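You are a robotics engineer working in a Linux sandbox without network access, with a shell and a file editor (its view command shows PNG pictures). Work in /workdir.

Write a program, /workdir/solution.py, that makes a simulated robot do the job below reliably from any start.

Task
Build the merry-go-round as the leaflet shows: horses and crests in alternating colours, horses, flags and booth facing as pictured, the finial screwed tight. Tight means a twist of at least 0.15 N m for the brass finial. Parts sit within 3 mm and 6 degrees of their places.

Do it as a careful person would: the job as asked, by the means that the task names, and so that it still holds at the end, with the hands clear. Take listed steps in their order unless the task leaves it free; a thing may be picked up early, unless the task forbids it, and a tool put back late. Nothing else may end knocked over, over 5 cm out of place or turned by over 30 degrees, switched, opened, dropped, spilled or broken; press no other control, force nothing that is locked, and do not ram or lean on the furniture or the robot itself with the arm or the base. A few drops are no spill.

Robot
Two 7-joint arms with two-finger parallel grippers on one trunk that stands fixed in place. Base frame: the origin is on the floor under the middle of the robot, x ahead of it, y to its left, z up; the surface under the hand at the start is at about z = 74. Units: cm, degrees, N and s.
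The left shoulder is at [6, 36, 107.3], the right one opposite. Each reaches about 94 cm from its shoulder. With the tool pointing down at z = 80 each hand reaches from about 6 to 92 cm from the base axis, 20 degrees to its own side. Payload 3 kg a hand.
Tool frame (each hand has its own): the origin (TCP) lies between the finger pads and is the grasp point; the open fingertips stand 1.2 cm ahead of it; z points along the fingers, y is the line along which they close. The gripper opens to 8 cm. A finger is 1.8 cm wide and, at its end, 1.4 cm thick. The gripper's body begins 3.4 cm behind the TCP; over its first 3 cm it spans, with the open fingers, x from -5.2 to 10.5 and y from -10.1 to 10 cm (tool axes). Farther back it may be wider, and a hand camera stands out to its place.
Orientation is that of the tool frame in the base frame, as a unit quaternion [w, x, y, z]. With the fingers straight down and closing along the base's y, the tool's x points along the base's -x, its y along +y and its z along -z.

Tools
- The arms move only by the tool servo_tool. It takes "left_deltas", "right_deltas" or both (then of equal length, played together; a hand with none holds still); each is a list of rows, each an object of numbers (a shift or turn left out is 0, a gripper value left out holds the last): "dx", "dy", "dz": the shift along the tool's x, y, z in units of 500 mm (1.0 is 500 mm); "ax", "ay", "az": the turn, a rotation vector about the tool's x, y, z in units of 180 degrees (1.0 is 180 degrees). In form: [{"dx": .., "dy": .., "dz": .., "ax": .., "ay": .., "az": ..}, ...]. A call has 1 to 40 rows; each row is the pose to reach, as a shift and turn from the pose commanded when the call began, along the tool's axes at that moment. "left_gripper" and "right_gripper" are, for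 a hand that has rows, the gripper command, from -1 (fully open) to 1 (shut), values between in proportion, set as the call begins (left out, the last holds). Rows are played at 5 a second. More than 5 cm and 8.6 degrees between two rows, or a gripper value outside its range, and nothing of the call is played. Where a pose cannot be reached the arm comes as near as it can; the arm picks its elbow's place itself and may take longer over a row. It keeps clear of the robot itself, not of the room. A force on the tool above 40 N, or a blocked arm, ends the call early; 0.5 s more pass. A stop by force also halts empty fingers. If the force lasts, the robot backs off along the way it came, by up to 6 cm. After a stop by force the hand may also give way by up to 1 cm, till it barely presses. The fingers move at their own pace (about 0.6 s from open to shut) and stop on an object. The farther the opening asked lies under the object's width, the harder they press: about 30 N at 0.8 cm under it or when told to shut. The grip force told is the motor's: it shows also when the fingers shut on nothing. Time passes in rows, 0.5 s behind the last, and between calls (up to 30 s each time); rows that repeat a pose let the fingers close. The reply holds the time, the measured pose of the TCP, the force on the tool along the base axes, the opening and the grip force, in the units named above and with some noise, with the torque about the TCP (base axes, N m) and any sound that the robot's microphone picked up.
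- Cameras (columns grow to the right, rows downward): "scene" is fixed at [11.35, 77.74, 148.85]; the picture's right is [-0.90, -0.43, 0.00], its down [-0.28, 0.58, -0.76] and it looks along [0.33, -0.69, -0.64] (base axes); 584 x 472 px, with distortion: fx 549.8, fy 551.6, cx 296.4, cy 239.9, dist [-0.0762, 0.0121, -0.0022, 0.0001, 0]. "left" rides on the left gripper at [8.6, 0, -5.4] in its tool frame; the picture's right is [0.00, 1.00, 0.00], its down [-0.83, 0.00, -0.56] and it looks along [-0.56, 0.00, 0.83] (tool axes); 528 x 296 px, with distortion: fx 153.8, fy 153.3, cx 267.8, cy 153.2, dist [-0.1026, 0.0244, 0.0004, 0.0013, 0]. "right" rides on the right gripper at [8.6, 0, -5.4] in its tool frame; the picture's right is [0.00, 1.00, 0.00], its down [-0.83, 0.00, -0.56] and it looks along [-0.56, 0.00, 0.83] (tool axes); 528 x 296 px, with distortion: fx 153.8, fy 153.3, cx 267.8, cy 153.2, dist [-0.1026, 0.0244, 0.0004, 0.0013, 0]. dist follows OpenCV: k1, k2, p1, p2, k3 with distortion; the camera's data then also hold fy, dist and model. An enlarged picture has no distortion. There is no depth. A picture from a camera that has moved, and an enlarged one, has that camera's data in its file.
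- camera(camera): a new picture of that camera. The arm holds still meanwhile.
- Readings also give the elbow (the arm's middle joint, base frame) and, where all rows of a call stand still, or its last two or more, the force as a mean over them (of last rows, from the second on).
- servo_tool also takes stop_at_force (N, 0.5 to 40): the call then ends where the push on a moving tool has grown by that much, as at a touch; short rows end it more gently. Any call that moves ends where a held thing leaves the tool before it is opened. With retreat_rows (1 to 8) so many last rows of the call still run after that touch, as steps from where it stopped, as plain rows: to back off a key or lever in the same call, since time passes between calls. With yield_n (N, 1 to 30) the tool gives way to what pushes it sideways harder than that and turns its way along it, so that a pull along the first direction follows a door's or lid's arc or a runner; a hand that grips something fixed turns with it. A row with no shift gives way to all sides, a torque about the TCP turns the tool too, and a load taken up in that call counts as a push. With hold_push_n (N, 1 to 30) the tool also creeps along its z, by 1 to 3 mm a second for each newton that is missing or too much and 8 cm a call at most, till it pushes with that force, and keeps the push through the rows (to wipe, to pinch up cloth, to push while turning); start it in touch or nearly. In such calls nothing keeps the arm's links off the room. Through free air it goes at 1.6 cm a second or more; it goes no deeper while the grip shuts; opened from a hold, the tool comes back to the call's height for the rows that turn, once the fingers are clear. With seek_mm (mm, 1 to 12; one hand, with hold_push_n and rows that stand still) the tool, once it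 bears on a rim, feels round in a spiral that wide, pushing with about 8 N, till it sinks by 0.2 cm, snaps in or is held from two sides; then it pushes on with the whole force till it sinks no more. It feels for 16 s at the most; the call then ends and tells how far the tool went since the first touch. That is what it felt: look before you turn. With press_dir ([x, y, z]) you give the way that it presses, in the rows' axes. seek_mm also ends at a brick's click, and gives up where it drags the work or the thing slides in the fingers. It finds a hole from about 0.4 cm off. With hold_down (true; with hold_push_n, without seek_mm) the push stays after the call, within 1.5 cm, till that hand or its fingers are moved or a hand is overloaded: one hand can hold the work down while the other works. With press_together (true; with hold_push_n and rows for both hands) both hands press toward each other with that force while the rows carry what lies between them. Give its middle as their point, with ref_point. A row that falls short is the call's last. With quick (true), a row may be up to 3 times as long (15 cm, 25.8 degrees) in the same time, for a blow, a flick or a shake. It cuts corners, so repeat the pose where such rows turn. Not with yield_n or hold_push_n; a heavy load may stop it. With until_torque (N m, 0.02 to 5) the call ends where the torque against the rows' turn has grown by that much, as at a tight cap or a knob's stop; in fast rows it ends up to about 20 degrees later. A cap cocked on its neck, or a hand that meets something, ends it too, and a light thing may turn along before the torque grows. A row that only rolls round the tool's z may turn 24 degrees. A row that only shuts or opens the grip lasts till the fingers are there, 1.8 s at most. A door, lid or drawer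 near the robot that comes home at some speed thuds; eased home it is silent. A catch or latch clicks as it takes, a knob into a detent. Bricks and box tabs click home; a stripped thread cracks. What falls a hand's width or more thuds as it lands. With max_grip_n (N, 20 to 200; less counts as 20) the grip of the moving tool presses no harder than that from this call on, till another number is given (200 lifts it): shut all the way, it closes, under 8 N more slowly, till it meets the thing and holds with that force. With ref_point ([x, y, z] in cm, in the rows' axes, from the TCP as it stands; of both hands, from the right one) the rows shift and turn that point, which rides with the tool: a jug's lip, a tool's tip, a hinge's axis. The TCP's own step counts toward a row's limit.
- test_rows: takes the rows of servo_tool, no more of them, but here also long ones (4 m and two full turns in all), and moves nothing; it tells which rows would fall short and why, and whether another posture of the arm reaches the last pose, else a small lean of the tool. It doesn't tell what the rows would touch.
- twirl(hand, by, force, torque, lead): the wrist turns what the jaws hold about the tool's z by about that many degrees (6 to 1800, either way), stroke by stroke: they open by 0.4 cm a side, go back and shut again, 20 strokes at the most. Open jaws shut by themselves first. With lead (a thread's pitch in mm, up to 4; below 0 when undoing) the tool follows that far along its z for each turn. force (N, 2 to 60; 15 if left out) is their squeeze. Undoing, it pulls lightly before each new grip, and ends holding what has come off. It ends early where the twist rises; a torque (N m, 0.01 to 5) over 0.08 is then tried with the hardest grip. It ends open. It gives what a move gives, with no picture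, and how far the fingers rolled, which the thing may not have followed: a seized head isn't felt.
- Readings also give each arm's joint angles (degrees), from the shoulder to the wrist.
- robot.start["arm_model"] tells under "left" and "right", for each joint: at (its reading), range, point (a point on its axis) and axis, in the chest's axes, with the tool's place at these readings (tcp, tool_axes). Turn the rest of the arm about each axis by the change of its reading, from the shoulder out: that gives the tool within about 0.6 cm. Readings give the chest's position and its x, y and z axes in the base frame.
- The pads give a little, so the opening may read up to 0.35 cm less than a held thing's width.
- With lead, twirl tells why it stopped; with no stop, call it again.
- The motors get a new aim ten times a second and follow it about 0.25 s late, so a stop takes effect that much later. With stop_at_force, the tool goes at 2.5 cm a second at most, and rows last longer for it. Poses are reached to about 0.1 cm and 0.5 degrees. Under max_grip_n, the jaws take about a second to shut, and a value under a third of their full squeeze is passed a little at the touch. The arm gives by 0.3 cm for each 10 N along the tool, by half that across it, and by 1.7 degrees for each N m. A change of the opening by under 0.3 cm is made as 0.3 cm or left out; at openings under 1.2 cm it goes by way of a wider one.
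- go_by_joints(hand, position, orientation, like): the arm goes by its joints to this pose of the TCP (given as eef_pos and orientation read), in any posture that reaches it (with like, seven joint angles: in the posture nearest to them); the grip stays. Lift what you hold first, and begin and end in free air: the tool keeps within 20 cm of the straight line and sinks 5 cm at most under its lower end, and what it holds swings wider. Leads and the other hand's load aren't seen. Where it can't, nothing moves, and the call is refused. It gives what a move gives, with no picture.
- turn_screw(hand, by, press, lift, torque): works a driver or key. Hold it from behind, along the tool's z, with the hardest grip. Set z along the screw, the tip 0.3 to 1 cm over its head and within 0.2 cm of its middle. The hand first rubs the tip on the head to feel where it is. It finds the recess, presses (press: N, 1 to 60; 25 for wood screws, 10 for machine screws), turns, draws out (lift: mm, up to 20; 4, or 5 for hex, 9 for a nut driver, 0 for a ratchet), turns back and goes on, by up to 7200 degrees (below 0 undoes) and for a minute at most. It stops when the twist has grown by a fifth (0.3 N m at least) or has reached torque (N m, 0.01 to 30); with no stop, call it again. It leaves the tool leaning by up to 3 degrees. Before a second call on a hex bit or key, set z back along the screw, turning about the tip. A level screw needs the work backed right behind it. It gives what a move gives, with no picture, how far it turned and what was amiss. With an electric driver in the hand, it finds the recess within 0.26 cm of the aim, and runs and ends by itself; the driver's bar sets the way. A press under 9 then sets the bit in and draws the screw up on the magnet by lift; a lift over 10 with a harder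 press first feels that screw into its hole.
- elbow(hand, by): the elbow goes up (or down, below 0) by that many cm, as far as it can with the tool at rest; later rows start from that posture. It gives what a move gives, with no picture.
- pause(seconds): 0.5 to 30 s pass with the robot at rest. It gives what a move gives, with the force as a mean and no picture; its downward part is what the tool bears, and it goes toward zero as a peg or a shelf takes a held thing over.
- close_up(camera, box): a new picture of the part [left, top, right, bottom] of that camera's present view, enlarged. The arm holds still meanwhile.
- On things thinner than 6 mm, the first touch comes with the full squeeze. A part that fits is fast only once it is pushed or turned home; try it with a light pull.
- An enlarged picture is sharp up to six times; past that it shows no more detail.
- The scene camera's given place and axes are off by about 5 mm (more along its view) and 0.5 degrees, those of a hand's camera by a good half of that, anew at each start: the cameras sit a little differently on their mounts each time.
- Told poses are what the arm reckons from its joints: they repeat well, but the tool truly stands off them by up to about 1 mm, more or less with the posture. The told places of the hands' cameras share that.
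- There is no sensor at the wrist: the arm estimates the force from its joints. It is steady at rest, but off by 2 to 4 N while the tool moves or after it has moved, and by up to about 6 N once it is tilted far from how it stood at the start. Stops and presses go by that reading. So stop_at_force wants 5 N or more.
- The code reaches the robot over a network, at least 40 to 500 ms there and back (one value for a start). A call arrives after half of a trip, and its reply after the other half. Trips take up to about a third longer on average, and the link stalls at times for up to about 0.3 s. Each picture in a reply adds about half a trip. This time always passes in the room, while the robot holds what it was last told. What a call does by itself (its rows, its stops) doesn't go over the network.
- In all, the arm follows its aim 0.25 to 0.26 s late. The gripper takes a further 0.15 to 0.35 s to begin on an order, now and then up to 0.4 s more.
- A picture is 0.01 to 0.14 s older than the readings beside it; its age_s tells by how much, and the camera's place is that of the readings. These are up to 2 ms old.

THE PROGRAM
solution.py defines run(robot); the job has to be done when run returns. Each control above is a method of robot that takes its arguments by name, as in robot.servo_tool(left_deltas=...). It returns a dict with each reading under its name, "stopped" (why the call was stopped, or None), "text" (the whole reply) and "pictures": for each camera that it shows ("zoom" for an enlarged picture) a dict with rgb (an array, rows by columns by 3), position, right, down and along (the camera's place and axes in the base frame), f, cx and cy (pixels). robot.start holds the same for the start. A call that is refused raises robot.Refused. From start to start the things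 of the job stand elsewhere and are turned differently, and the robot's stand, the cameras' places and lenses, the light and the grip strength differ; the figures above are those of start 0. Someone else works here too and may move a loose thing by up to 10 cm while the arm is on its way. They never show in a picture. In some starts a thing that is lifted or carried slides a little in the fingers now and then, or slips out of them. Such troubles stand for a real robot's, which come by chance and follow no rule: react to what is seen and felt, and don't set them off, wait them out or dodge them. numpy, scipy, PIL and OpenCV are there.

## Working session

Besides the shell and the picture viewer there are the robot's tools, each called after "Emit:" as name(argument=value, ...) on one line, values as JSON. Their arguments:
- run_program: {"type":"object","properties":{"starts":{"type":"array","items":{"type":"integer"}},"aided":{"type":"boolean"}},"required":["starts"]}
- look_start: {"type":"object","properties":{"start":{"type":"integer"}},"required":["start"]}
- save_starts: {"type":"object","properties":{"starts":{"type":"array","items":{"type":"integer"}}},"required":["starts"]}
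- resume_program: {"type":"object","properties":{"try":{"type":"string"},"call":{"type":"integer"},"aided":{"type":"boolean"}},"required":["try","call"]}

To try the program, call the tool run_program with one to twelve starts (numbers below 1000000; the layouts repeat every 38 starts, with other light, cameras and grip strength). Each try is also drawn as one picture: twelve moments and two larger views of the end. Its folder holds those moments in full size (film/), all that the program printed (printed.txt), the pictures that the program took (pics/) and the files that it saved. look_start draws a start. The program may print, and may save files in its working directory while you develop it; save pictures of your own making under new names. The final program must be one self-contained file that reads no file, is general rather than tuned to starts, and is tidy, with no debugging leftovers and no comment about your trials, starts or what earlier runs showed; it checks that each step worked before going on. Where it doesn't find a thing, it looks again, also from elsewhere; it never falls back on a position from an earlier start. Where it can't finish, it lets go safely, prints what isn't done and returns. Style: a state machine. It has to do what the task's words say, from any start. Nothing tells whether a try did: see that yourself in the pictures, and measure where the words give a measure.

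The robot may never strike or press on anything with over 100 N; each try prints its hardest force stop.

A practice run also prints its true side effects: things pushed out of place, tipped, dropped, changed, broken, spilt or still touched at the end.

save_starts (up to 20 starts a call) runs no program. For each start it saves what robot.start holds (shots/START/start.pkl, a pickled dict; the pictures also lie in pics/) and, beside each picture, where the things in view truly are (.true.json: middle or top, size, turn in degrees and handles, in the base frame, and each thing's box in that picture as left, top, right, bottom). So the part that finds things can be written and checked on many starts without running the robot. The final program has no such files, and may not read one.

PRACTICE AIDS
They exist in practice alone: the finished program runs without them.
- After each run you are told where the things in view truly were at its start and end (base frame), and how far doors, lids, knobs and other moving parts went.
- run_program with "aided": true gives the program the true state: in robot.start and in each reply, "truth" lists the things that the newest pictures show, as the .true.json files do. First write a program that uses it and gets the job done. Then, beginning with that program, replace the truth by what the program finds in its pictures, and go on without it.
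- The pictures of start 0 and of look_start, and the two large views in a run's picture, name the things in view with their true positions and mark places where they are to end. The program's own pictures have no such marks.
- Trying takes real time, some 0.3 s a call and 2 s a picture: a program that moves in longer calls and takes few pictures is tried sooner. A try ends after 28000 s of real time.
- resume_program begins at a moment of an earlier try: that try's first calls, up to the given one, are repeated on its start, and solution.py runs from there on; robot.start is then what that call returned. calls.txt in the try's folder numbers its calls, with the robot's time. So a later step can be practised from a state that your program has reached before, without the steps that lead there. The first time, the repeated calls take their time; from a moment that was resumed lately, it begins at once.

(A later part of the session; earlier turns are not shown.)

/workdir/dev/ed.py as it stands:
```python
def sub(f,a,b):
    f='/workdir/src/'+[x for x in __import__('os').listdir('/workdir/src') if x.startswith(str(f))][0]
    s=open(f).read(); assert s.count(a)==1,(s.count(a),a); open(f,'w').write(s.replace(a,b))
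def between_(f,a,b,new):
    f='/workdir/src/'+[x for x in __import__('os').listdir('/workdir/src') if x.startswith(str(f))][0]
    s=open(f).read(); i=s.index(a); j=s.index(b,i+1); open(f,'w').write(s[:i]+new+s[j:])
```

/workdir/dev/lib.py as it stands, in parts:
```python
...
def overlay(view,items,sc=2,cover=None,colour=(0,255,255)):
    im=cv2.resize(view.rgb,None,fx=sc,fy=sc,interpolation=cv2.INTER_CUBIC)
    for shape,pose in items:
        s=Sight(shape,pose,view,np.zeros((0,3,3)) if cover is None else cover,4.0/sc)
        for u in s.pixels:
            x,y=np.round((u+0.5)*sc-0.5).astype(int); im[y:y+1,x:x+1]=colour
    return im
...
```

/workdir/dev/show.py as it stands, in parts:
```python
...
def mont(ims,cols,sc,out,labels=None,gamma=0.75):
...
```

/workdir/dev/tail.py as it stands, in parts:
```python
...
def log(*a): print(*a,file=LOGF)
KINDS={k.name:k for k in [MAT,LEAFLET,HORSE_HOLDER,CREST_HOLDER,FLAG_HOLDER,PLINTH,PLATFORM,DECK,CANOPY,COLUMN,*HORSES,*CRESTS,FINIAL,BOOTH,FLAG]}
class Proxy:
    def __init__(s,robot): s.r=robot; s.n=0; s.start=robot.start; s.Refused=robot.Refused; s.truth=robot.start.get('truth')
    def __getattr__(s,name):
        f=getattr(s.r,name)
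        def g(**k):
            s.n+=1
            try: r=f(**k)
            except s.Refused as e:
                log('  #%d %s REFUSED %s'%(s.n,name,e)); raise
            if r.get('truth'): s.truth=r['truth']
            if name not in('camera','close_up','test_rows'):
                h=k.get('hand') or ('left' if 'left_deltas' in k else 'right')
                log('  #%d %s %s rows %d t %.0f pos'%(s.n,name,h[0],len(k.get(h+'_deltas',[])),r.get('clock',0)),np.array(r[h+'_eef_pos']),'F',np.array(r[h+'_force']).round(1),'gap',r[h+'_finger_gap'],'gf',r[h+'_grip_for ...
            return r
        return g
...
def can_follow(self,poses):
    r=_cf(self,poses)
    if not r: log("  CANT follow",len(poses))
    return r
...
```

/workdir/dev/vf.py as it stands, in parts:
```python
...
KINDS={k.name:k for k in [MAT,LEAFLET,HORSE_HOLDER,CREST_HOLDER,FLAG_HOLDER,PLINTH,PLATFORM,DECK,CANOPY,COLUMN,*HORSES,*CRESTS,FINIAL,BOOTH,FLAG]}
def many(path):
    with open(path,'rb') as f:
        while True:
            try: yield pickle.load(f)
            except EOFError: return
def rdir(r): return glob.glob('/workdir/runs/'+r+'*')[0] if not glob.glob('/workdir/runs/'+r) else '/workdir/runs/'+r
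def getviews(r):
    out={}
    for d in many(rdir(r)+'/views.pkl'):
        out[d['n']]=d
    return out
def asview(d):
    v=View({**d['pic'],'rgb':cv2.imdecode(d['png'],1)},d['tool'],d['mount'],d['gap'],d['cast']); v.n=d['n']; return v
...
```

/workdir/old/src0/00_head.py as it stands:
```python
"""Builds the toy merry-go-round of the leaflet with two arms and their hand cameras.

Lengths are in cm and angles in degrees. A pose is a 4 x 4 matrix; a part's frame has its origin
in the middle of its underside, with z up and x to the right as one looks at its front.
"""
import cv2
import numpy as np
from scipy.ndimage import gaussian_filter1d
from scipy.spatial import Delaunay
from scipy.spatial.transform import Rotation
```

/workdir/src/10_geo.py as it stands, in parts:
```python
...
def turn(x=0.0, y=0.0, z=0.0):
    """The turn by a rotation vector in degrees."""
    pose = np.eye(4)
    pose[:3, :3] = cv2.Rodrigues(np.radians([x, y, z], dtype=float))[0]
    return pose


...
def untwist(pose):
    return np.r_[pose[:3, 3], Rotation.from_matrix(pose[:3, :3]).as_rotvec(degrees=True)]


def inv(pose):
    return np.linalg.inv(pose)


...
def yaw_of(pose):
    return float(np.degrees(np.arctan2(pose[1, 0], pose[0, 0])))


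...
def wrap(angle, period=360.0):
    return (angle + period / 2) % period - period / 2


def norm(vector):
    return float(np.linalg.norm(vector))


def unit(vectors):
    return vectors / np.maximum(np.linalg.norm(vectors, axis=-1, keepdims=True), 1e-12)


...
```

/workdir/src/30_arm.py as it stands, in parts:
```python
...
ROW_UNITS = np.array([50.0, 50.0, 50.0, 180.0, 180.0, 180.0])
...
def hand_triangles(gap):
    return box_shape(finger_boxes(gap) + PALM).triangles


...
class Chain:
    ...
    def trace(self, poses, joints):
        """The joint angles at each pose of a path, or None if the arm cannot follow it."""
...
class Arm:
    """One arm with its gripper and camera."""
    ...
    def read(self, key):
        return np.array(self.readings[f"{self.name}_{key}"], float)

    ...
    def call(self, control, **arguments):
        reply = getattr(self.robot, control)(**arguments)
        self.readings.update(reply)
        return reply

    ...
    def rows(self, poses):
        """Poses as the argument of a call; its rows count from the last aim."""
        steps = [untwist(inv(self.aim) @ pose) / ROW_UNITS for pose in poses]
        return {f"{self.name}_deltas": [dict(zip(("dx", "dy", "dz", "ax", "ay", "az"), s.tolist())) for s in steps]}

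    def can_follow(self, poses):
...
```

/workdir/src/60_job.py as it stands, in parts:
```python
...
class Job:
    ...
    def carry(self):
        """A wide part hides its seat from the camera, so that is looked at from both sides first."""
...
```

```bash
cd /workdir && ls runs/027_start79/st | sed -n 8,20p | tr '\n' ' '; grep -n -A14 "^APPROACH call 125" runs/027_start79/log.txt | cut -c1-170; cat > dev/h2.py <<'E'
def hook(job,state):
    old=Proxy.__getattr__; seen=[0]
    def can(self,poses):
        ps=poses[::-1 - len(poses) // 40][::-1]
        r=self.robot.test_rows(**self.rows(ps)); ok='every row is in reach' in r
        if not ok and seen[0]<3:
            seen[0]+=1; js=self.chain.trace(poses,self.joints)
            log('TEST',len(poses),len(ps),r['text'][:700]); log('\n'.join('   %s y%.0f %s'%(p[:3,3].round(),wrap(yaw_of(p)-180),j.round()) for p,j in list(zip(poses,js))[::4]))
        return True
    Arm.can_follow=can
    return state
E
```

```text
0103_PLAN.pkl 0115_CARRY.pkl 0117_ALIGN.pkl 0125_PLAN.pkl 0134_CARRY.pkl 0170_PUT_BACK.pkl 0176_PLAN.pkl 0185_CARRY.pkl 0221_PUT_BACK.pkl 0227_PLAN.pkl 0237_CARRY.pkl 0239_ALIGN.pkl 0247_PLAN.pkl 158:APPROACH call 125 real 443 white horse left seat at [65.49 23.39 78.45] yaws -1 120 leans 1 0 cost 2.24 None
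159-  #127 servo_tool l rows 12 t 219 pos [65.65 23.46 87.77] F [ 0.7  0.3 -1. ] gap 2.64 gf 0.1 J [  4  26   8 114  -4  42  14]  
160-    fit white horse v[128] s0.60 e 0.83 p 0.69 n  420 d [ 0.01  0.12  0.17  0.22 -0.37 -0.6 ]  0.2s
161-GRASP call 128 real 448
162-  #129 servo_tool l rows 16 t 224 pos [65.59 23.53 81.91] F [-0.4  1.   0.5] gap 2.64 gf 0.1 J [  5  32   6 114  -6  35  14]  
163-    fit white horse v[130] s0.20 e 0.80 p 0.68 n  363 d [ 0.01 -0.03 -0.02 -0.03 -0.02 -0.02]  0.1s
164-  #131 servo_tool l rows 3 t 226 pos [65.6  23.53 81.93] F [-0.3  1.   0.6] gap 0.53 gf 44.8 J [  5  32   6 114  -6  35  14]  
165-LIFT call 131 real 453
166-  #132 servo_tool l rows 7 t 228 pos [65.6  23.53 83.09] F [-1.1  0.4 -2.2] gap 0.53 gf 45.2 J [  5  31   7 114  -5  36  14]  
167-  #133 servo_tool l rows 5 t 230 pos [65.58 23.58 84.88] F [-1.5  0.1 -0.7] gap 0.53 gf 46.0 J [  5  29   7 114  -5  38  14]  
168-    fit white horse v[134] s0.08 e 0.80 p 0.66 n  316 d [-0.    0.   -0.   -0.07 -0.14  0.16]  0.1s
169-CARRY call 134 real 457
170-  CANT follow 35
171-  CANT follow 38
172-  CANT follow 40
```

```bash
cd /workdir && echo "{'resume':'/workdir/runs/027_start79/st/0134_CARRY.pkl','hook':'/workdir/dev/h2.py','until':'INSERT'}" > dev/cfg.txt
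```

```text
(no output)
```

Emit:
resume_program(try="027_start79", call=134)

```text
start 79: the program ran to its end; ended at 244 s after 7 calls; force stops 0; side effects: mg horse2 is still touched; picture: runs/028_start79/film.png
truly, at the start (base frame, cm): fairground plinth middle [55.0, 1.7, 76.9], turned -90.0 degrees; round platform middle [65.2, 46.7, 75.8], turned -141.0 degrees; carousel horse middle [48.9, 42.7, 78.6], turned -91.0 degrees; carousel horse middle [43.6, 35.8, 78.6], turned -91.0 degrees; carousel horse middle [65.6, 23.4, 78.6], turned -91.0 degrees; carousel horse middle [43.7, 42.8, 78.6], turned -91.0 degrees; carousel horse middle [61.0, 23.5, 78.6], turned -91.0 degrees; carousel horse middle [56.4, 23.6, 78.6], turned -91.0 degrees; centre column middle [42.0, -23.8, 80.3], turned -121.0 degrees; upper deck middle [64.7, -33.1, 75.5], turned 36.0 degrees; painted crest middle [40.7, -16.3, 76.3], turned -87.0 degrees; painted crest middle [45.3, -16.1, 76.3], turned -87.0 degrees; painted crest middle [54.5, -15.6, 76.3], turned -87.0 degrees; painted crest middle [49.9, -15.8, 76.3], turned -87.0 degrees; painted crest middle [59.1, -15.4, 76.3], turned -87.0 degrees; painted crest middle [63.7, -15.1, 76.3], turned -87.0 degrees
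truly, at the end (base frame, cm): fairground plinth middle [55.0, 1.7, 76.9], turned -90.0 degrees; round platform middle [56.7, 1.7, 77.3], turned -150.0 degrees; carousel horse middle [48.9, 42.7, 78.6], turned -91.0 degrees; carousel horse middle [43.6, 35.8, 78.6], turned -91.0 degrees; carousel horse middle [59.5, -2.9, 81.9], turned 30.0 degrees; carousel horse middle [43.7, 42.8, 78.6], turned -91.0 degrees; carousel horse middle [51.3, 1.6, 80.7], turned -90.0 degrees; carousel horse middle [54.2, -3.0, 80.7], turned -30.0 degrees; centre column middle [42.0, -23.8, 80.3], turned -121.0 degrees; upper deck middle [64.7, -33.1, 75.5], turned 36.0 degrees; painted crest middle [40.7, -16.3, 76.3], turned -87.0 degrees; painted crest middle [45.3, -16.1, 76.3], turned -87.0 degrees; painted crest middle [54.5, -15.6, 76.3], turned -87.0 degrees; painted crest middle [49.9, -15.8, 76.3], turned -87.0 degrees; painted crest middle [59.1, -15.4, 76.3], turned -87.0 degrees; painted crest middle [63.7, -15.1, 76.3], turned -87.0 degrees
Not done: white horse, brown horse, white horse, brown horse, column, upper deck, blue crest, teal crest, blue crest, teal crest, blue crest, teal crest, canopy, finial, booth, flag, flag
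seated 3 attempts 11110000000000000000 calls 141 real 21 cpu 2
```

```bash
cd /workdir && cut -c1-700 runs/028*/log.txt | head -30
```

```text
CARRY call 134 real 0
TEST 35 35 left hand would fall short: row 27, 28, 29, 30, 31, 32, 33, 34 (row 27: joint 7 at its end (1 is at the shoulder); short by 0.1 cm and 49.0 degrees; another posture of the arm reaches the last pose)
   [66. 24. 85.] y-1 [  5.  28.   7. 114.  -5.  38.  14.]
   [65. 22. 87.] y-19 [  4.  26.  10. 114.  -7.  40.  -1.]
   [64. 18. 87.] y-49 [  1.  27.  16. 114. -11.  41. -24.]
   [64. 15. 87.] y-79 [ -1.  28.  22. 113. -16.  42. -48.]
   [63. 12. 87.] y-109 [ -3.  30.  28. 112. -20.  43. -72.]
   [62.  8. 87.] y-138 [ -5.  33.  33. 110. -25.  45. -96.]
   [61.  5. 87.] y-168 [  -6.   36.   38.  107.  -30.   47. -120.]
   [61.  2. 87.] y162 [  -6.   40.   43.  104.  -35.   50. -144.]
   [60. -2. 87.] y132 [  -6.   45.   48.  101.  -40.   53. -169.]
  #136 servo_tool l rows 23 t 236 pos [61.49  5.87 87.36] F [0.5 1.2 0.3] gap 0.53 gf 44.9 J [  -6   36   38  108  -29   46 -114]  
  #137 servo_tool l rows 13 t 239 pos [59.48 -2.9  87.36] F [-0.1  1.4 -0.2] gap 0.53 gf 44.7 J [  -6   46   49   99  -42   55 -179]  
ALIGN call 137 real 13
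    fit white horse v[138] s0.08 e 0.73 p 0.60 n  234 d [-0.   -0.   -0.   -0.03 -0.02  0.21]  0.2s
    fit plinth      v[138] s0.20 e 0.79 p 0.63 n 1099 d [-0.02  0.   -0.07  0.22 -0.21 -0.08]  0.4s
    fit platform    v[138] s0.05 e 0.77 p 0.55 n  780 d [ 0.   -0.01  0.03 -0.09  0.03  0.01]  0.2s
  #139 servo_tool l rows 6 t 242 pos [59.42 -2.88 85.49] F [-1.  -0.1  0.7] gap 0.53 gf 45.0 J [  -5   48   48   99  -44   53 -179]  
    fit white horse v[140] s0.08 e 0.76 p 0.57 n  246 d [ 0.   -0.   -0.   -0.   -0.09  0.05]  0.1s
    fit plinth      v[140] s0.20 e 0.75 p 0.65 n 1204 d [-0.01  0.02  0.05 -0.02 -0.02  0.01]  0.4s
    fit platform    v[140] s0.05 e 0.73 p 0.59 n  853 d [ 0.   -0.01  0.01 -0.04  0.01 -0.05]  0.2s
  #141 servo_tool l rows 2 t 244 pos [59.49 -2.82 85.2 ] F [ 0.6  1.4 -0.5] gap 0.53 gf 45.3 J [  -5   48   48   99  -44   53 -179]  
```

```bash
cd /workdir/dev && python - <<'E'
from ed import *
sub(30,'''        """Poses as the argument of a call; its rows count from the last aim."""
        steps = [untwist(inv(self.aim) @ pose) / ROW_UNITS for pose in poses]
        return {f"{self.name}_deltas": [dict(zip(("dx", "dy", "dz", "ax", "ay", "az"), s.tolist())) for s in steps]}
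''','''        """Poses as the argument of a call. Its rows count from the last aim, and may turn past a half turn."""
        steps = [np.zeros(6)]
        for pose in poses:
            step = untwist(inv(self.aim) @ pose)
            steps.append(min(step, step - np.r_[0, 0, 0, 360 * unit(step[3:])], key=lambda s: norm(s - steps[-1])))
        keys = "dx", "dy", "dz", "ax", "ay", "az"
        return {f"{self.name}_deltas": [dict(zip(keys, (step / ROW_UNITS).tolist())) for step in steps[1:]]}
''')
E
cd /workdir; python - <<'E'
s=open('dev/tail.py').read()
s=s.replace('''    if not r: log("  CANT follow",len(poses))''','''    if not r: log("  CANT follow",len(poses),LAST[0][:260].replace("\\n"," "))''')
s=s.replace("            if r.get('truth'): s.truth=r['truth']","            if r.get('truth'): s.truth=r['truth']\n            LAST[0]=r.get('text','')").replace("class Proxy:","LAST=['']\nclass Proxy:")
open('dev/tail.py','w').write(s)
E
sed -n '/^APPROACH call 130/,/^SEARCH/p' runs/027_start97/log.txt | cut -c1-330 | tail -16; sed -n '/^LIFT call 59/,/^SEARCH/p' runs/027_start98/log.txt | cut -c1-200 | head -30
```

```text
  #134 servo_tool l rows 17 t 209 pos [76.58 40.76 76.76] F [-0.1  2.   1.6] gap 5.58 gf 0.0 J [-30  59  33  83 -39  50  11]  
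    fit platform    v[135] s0.20 e 0.89 p 0.95 n  717 d [-0.   -0.03  0.02  0.02  0.01 -0.03]  0.2s
  #136 servo_tool l rows 3 t 212 pos [76.59 40.75 76.76] F [0.2 2.4 0.9] gap 3.5 gf 36.1 J [-30  59  33  83 -38  50  10]  
LIFT call 136 real 404
  #137 servo_tool l rows 7 t 214 pos [76.58 40.71 77.94] F [ 0.6  1.3 -1.8] gap 3.5 gf 35.9 J [-30  58  34  84 -38  50  10]  
  #138 servo_tool l rows 5 t 215 pos [76.59 40.75 79.75] F [ 2.  -0.3 -3.4] gap 3.5 gf 35.5 J [-31  56  34  85 -37  52  10]  
    fit platform    v[139] s0.08 e 0.87 p 0.95 n  742 d [-0.01  0.01 -0.   -0.18 -0.12  0.17]  0.2s
CARRY call 139 real 409
  #141 servo_tool l rows 14 t 217 pos [76.58 40.73 87.06] F [ 0.4 -0.6  0.2] gap 0.0 gf 27.4 J [-34  49  38  86 -34  57   9] STOP stopped in row 4 (left hand): the held thing left the tool; the commanded pose is now the measured one left joints allow a turn about the tool's z of: [230.0, -150.0] stopped in row 4 (left hand): the
  NO ROUTE left [ 67.2  -16.38  87.86] yaw 0 tilt 1
  #143 servo_tool l rows 14 t 221 pos [61.14 15.59 92.89] F [1.  1.5 0.2] gap 0.0 gf 26.5 J [-27  26  50 117 -26  49  38]  
  #146 servo_tool l rows 13 t 225 pos [ 61.16 -16.37  92.84] F [0.2 1.3 0.7] gap 0.0 gf 27.0 J [ 19  56  40  65 -34  71  58]  
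    fit plinth      v[144, 147] s0.20 e 0.73 p 0.98 n  331 d [-0.06  0.05  0.01  0.16 -0.3   0.03]  0.2s
PUT_BACK call 147 real 417
  #148 servo_tool l rows 3 t 227 pos [ 61.18 -16.35  92.83] F [0.6 1.1 1.1] gap 4.5 gf 0.1 J [ 19  56  40  65 -34  71  58]  
SEARCH call 148 real 418
LIFT call 591 real 1295
  #592 servo_tool r rows 7 t 716 pos [ 53.74 -31.28  84.12] F [-1.6  1.3  9.3] gap 0.49 gf 36.0 J [-50  23  51 139 -36  31   0]  
  #593 servo_tool r rows 5 t 718 pos [ 53.72 -31.34  85.63] F [ 0.1 -0.3  0.8] gap 0.49 gf 35.8 J [-54  21  56 140 -34  32  -2]  
    fit column      v[594] s0.08 e 0.45 p 0.85 n  243 d [ 0.02 -0.   -0.02  0.08  0.8  -0.  ]  0.1s
    fit column      v[594] s0.40 e 0.87 p 0.94 n  245 d [ 0.29  0.01  1.39 -0.21  1.23 -0.23]  0.0s
PUT_BACK call 594 real 1302
  #595 servo_tool r rows 3 t 721 pos [ 53.72 -31.34  85.63] F [ 0.2 -0.4  1.2] gap 2.48 gf 0.2 J [-54  21  56 140 -34  32  -2]  
SEARCH call 595 real 1303
```

```bash
cd /workdir; grep -A1 "^SEARCH" runs/027_start97/log.txt | grep SEARCH; grep -n "gather platform" -A1 runs/027_start97/log.txt | cut -c1-150 | tail -8; python dev/vf.py 027_start97 139 143r 149r 152r
```

```text
SEARCH call 58 real 246
SEARCH call 148 real 418
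146:  gather platform 0/1 6s
147-  #204 servo_tool r rows 23 t 306 pos [ 49.47 -67.4   97.37] F [-1.6  1.2 -0.7] gap 8.0 gf 0.0 J [-24   5 -15 128  15  48 -98]  
--
151:  gather platform 0/1 6s
152-  #220 servo_tool r rows 9 t 327 pos [ 47.96 -49.99 102.06] F [ 1.9 -0.1 -1.4] gap 8.0 gf 0.2 J [-43 -16  24 142   8  52 -24]  
--
157:  gather platform 1/1 2s
158-       platform [76.52 41.21 75.73] yaw 25 tilt 0 Traceback (most recent call last):
  File "/workdir/dev/vf.py", line 21, in <module>
    n=int(a.rstrip('rb')); v=asview(V[n]); fs=[f for f in F if n in f['views']]; items=[]
                                    ~^^^
KeyError: 143
```

```bash
cd /workdir/dev && cat > mv.py <<'E'
"""python mv.py RUN:n[r] ... -> pics/a.png ; crops to the last fitted thing with 'c'"""
from vf import *
ims=[]; cache={}
for a in sys.argv[1:]:
    r,n=a.split(':'); r=r if '_' in r else glob.glob('/workdir/runs/*_start'+r)[-1].split('/')[-1]
    if r not in cache: cache={r:(getviews(r),list(many(rdir(r)+'/fits.pkl')))}
    V,F=cache[r]; k=int(n.rstrip('rb')); k=min(V,key=lambda q:abs(q-k)); v=asview(V[k]); fs=[f for f in F if k in f['views']]; items=[]
    if fs and not n.endswith('r'): items=[(KINDS[q].shape,p) for q,p,_ in fs[-1]['world'] if q not in('mat','leaflet')]
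    cover=np.concatenate([carry(p,s.triangles) for s,p in items]+[carry(v.tool,hand_triangles(v.gap))])
    ims.append(overlay(v,items,1.2 if len(sys.argv)>5 else 1.6,cover)[::-1,::-1])
mont(ims,3 if len(ims)>4 else min(len(ims),2),1,'/workdir/pics/a.png',sys.argv[1:])
E
python mv.py 027_start78:484r 027_start78:596r 027_start78:605 027_start92:475 027_start96:513r 027_start96:570r; grep "v\[484\]" ../runs/027_start78/log.txt | cut -c1-150
```

```text
    fit plinth      v[484] s0.20 e 0.75 p 0.89 n  388 d [ 0.02  0.02  0.02  0.13 -0.08  0.91]  0.5s
    fit upper deck  v[484] s0.05 e 0.78 p 0.88 n  351 d [ 0.   -0.    0.   -0.11 -0.12  0.01]  0.1s
    fit teal crest  v[484] s0.15 e 0.79 p 0.00 n  132 d [  -0.02   -0.02    0.11   -1.02   -0.15 -179.36]  0.1s
```

```bash
cd /workdir; wc -l src/*.py dev/tail.py; cat dev/cfg.txt; cat src/00_head.py src/10_geo.py
```

```text
    20 src/00_head.py
   230 src/10_geo.py
   225 src/15_parts.py
   302 src/20_fit.py
   222 src/30_arm.py
   287 src/40_world.py
   365 src/50_plan.py
   488 src/60_job.py
   104 dev/tail.py
  2243 total
{'resume':'/workdir/runs/027_start79/st/0134_CARRY.pkl','hook':'/workdir/dev/h2.py','until':'INSERT'}
"""Builds the toy merry-go-round of the leaflet with two arms and their hand cameras.

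Every part has a small model. Parts are found by colour, and their poses are measured by fitting
the models' edges to enlarged pictures: before each grasp, in the hand over the seat, and again
once let go. A state machine takes the parts to their seats in the leaflet's order.

Lengths are in cm and angles in degrees. A pose is a 4 x 4 matrix. A part's frame has its origin
in the middle of its underside, with z up and x to the right as one looks at its front.
"""
from contextlib import suppress
from dataclasses import dataclass, field, replace
from enum import Enum, auto
from functools import cached_property, lru_cache
from itertools import islice, product

import cv2
import numpy as np
from scipy.ndimage import gaussian_filter1d, maximum_filter
from scipy.spatial import Delaunay, cKDTree
from scipy.spatial.transform import Rotation


# ---------------------------------------------------------------- poses

def shift(x=0.0, y=0.0, z=0.0):
    pose = np.eye(4)
    pose[:3, 3] = x, y, z
    return pose


def turn(x=0.0, y=0.0, z=0.0):
    """The turn by a rotation vector in degrees."""
    pose = np.eye(4)
    pose[:3, :3] = cv2.Rodrigues(np.radians([x, y, z], dtype=float))[0]
    return pose


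def twist(six):
    return shift(*six[:3]) @ turn(*six[3:])


def untwist(pose):
    return np.r_[pose[:3, 3], Rotation.from_matrix(pose[:3, :3]).as_rotvec(degrees=True)]


def inv(pose):
    return np.linalg.inv(pose)


def carry(pose, points):
    return np.asarray(points, float) @ pose[:3, :3].T + pose[:3, 3]


def standing(x, y, z, yaw=0.0):
    return shift(x, y, z) @ turn(z=yaw)


def raised(pose, by):
    return shift(z=by) @ pose


def yaw_of(pose):
    return float(np.degrees(np.arctan2(pose[1, 0], pose[0, 0])))


def tilt_of(pose):
    return float(np.degrees(np.arccos(np.clip(pose[2, 2], -1, 1))))


def lies(pose):
    return tilt_of(pose) > 45


def apart(pose, other):
    """The distance and the angle between two poses."""
    step = untwist(inv(pose) @ other)
    return norm(step[:3]), norm(step[3:])


def near(pose, other, distance, angle):
    return bool(np.all(np.array(apart(pose, other)) <= (distance, angle)))


def wrap(angle, period=360.0):
    return (angle + period / 2) % period - period / 2


def norm(vector):
    return float(np.linalg.norm(vector))


def unit(vectors):
    return vectors / np.maximum(np.linalg.norm(vectors, axis=-1, keepdims=True), 1e-12)


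def grid(*axes):
    return np.stack(np.meshgrid(*axes, indexing="ij"), -1).reshape(-1, len(axes)).astype(float)


# ---------------------------------------------------------------- shapes

# Hues as log(red / green), log(blue / green); thin or blurred patches look paler.
PAINTS = {
    "red": [(0.45, 0.0), (0.62, -0.2), (0.75, 0.0), (1.0, 0.0)],
    "yellow": [(0.17, -0.58), (0.23, -0.8), (0.24, -1.05)], "green": [(-0.26, -0.47)],
    "teal": [(-0.25, -0.06), (-0.55, -0.02), (-0.85, 0.0)], "blue": [(-0.08, 0.22), (-0.25, 0.42), (-0.5, 0.58)],
    "brown": [(0.4, -0.42), (0.45, -0.72), (0.55, -1.0)],
    "wood": [(0.145, -0.275), (0.08, -0.16)], "grey": [(0.0, -0.02)],
}
PAINT = {name: number for number, name in enumerate(PAINTS)}


class Shape:
    """Triangles that hide what is behind them, and the edges and dabs of paint that may show.

    An edge has two ends, the normals of the two faces at it, and a weight for the case that both
    faces are seen; on the outline of the shape it always counts in full.
    """

    def __init__(self, triangles=(), ends=(), normals=(), crease=(), dabs=(), paints=()):
        self.triangles = np.reshape(triangles, (-1, 3, 3)).astype(float)
        self.ends = np.reshape(ends, (-1, 2, 3)).astype(float)
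        self.normals = np.reshape(normals, (-1, 2, 3)).astype(float)
        self.crease = np.array(crease, float)
        self.dabs = np.reshape(dabs, (-1, 3)).astype(float)
        self.paints = np.array(paints, int)

    def __add__(self, other):
        return joined([self, other])

    def at(self, pose):
        return Shape(carry(pose, self.triangles), carry(pose, self.ends),
                     self.normals @ pose[:3, :3].T, self.crease, carry(pose, self.dabs), self.paints)

    def lowest(self, pose):
        return float(carry(pose, self.triangles)[..., 2].min())

    @cached_property
    def skin(self):
        """Points all over the surface, about half a centimetre apart."""
        points = [np.zeros((0, 3))]
        for a, b, c in self.triangles:
            count = int(max(norm(b - a), norm(c - a), norm(c - b)) / 0.3) + 1
            shares = grid(*[np.linspace(0, 1, count + 1)] * 2)
            points.append(a + shares[shares.sum(1) < 1.001] @ np.array([b - a, c - a]))
        points = np.concatenate(points)
        points = points[np.argsort(-np.linalg.norm(points - points.mean(0), axis=1))]
        return points[np.unique(np.floor(points / 0.45 + 0.3), axis=0, return_index=True)[1]]

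    @cached_property
    def middle(self):
        corners = self.triangles.reshape(-1, 3)
        return (corners.min(0) + corners.max(0)) / 2

    @cached_property
    def radius(self):
        return float(np.linalg.norm(self.triangles - self.middle, axis=2).max())


def joined(shapes):
    shapes = [Shape(), *shapes]
    return Shape(*(np.concatenate([getattr(shape, key) for shape in shapes])
                   for key in ("triangles", "ends", "normals", "crease", "dabs", "paints")))


def sixfold(shape):
    return joined(shape.at(turn(z=60 * k)) for k in range(6))


def ring(radius, count=48, start=0.0):
    angles = np.radians(start + np.arange(count) * 360 / count)
    return radius * np.c_[np.cos(angles), np.sin(angles)]


def hexagon(across_flats):
    """With corners on the y axis."""
    return ring(across_flats / np.sqrt(3), 6, 30)


def rectangle(x0, x1, y0, y1):
    return np.array([[x0, y0], [x1, y0], [x1, y1], [x0, y1]], float)


def centred(width, depth):
    return rectangle(-width / 2, width / 2, -depth / 2, depth / 2)


def mirrored(right_half):
    return [*right_half, *((-x, z) for x, z in reversed(right_half) if x)]


def filled(outline, z):
    corners = outline[Delaunay(outline, qhull_options="QJ").simplices]
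    contour = outline.astype(np.float32)
    corners = corners[[cv2.pointPolygonTest(contour, tuple(c.mean(0)), False) > 0 for c in corners]]
    return np.concatenate([corners, np.full((len(corners), 3, 1), z)], axis=2)


def loft(*levels, crease=1.0):
    """A body through anticlockwise outlines at rising heights, given as (outline, z)."""
    rings = np.array([np.c_[outline, np.full(len(outline), z)] for outline, z in levels])
    after = np.roll(rings, -1, axis=1)
    sides = unit(np.cross(after[1:] - rings[:-1], rings[1:] - after[:-1]))
    up = np.broadcast_to([0.0, 0.0, 1.0], rings[:1].shape)
    bands = np.concatenate([-up, sides, up])
    ends = np.concatenate([np.stack([rings, after], 2), np.stack([rings[:-1], rings[1:]], 2)])
    normals = np.concatenate([np.stack([bands[:-1], bands[1:]], 2),
                              np.stack([np.roll(sides, 1, axis=1), sides], 2)]).reshape(-1, 2, 3)
    triangles = [np.stack([rings[:-1], after[:-1], after[1:]], 2).reshape(-1, 3, 3),
                 np.stack([rings[:-1], after[1:], rings[1:]], 2).reshape(-1, 3, 3),
                 filled(*levels[0]), filled(*levels[-1])]
    sharp = (normals[:, 0] * normals[:, 1]).sum(1) < 0.85
    return Shape(np.concatenate(triangles), ends, normals, sharp * crease)


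def prism(outline, z0, z1, crease=1.0):
    return loft((outline, z0), (outline, z1), crease=crease)


def lathe(*profile, count=32, crease=1.0):
    return loft(*((ring(radius, count), z) for radius, z in profile), crease=crease)


def line(outline, z=0.0, closed=True):
    """A line drawn on a face that looks up."""
    points = np.c_[outline, np.full(len(outline), z)]
    ends = np.stack([points, np.roll(points, -1, axis=0)], 1)[:None if closed else -1]
    return Shape((), ends, np.broadcast_to([0.0, 0.0, 1.0], ends.shape), np.ones(len(ends)))


def dabs(paint, places, z=0.0):
    return Shape(dabs=np.c_[places, np.full(len(places), z)], paints=[PAINT[paint]] * len(places))


def cut_out(outline, thickness, face):
    """A flat upright piece with an outline in x and z, painted alike on both faces."""
    front = face.at(shift(z=thickness / 2))
    body = prism(np.array(outline, float), -thickness / 2, thickness / 2)
    return (body + front + front.at(np.diag([1.0, 1.0, -1.0, 1.0]))).at(turn(x=90))


def socket(length, width, height, wall=0.32, bevel=0.125):
    """Four walls round an opening of that length and width, bevelled on the inside."""
    def wall_piece(span, inner):
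        section = np.array([[inner, 0], [inner + wall, 0], [inner + wall, height],
                            [inner + bevel, height], [inner, height - bevel]])
        return prism(section, -span / 2, span / 2, crease=0.5).at(turn(x=90))

    side, end = wall_piece(length + 2 * wall, width / 2), wall_piece(width, length / 2)
    return side.at(turn(z=90)) + side.at(turn(z=-90)) + end + end.at(turn(z=180))
```

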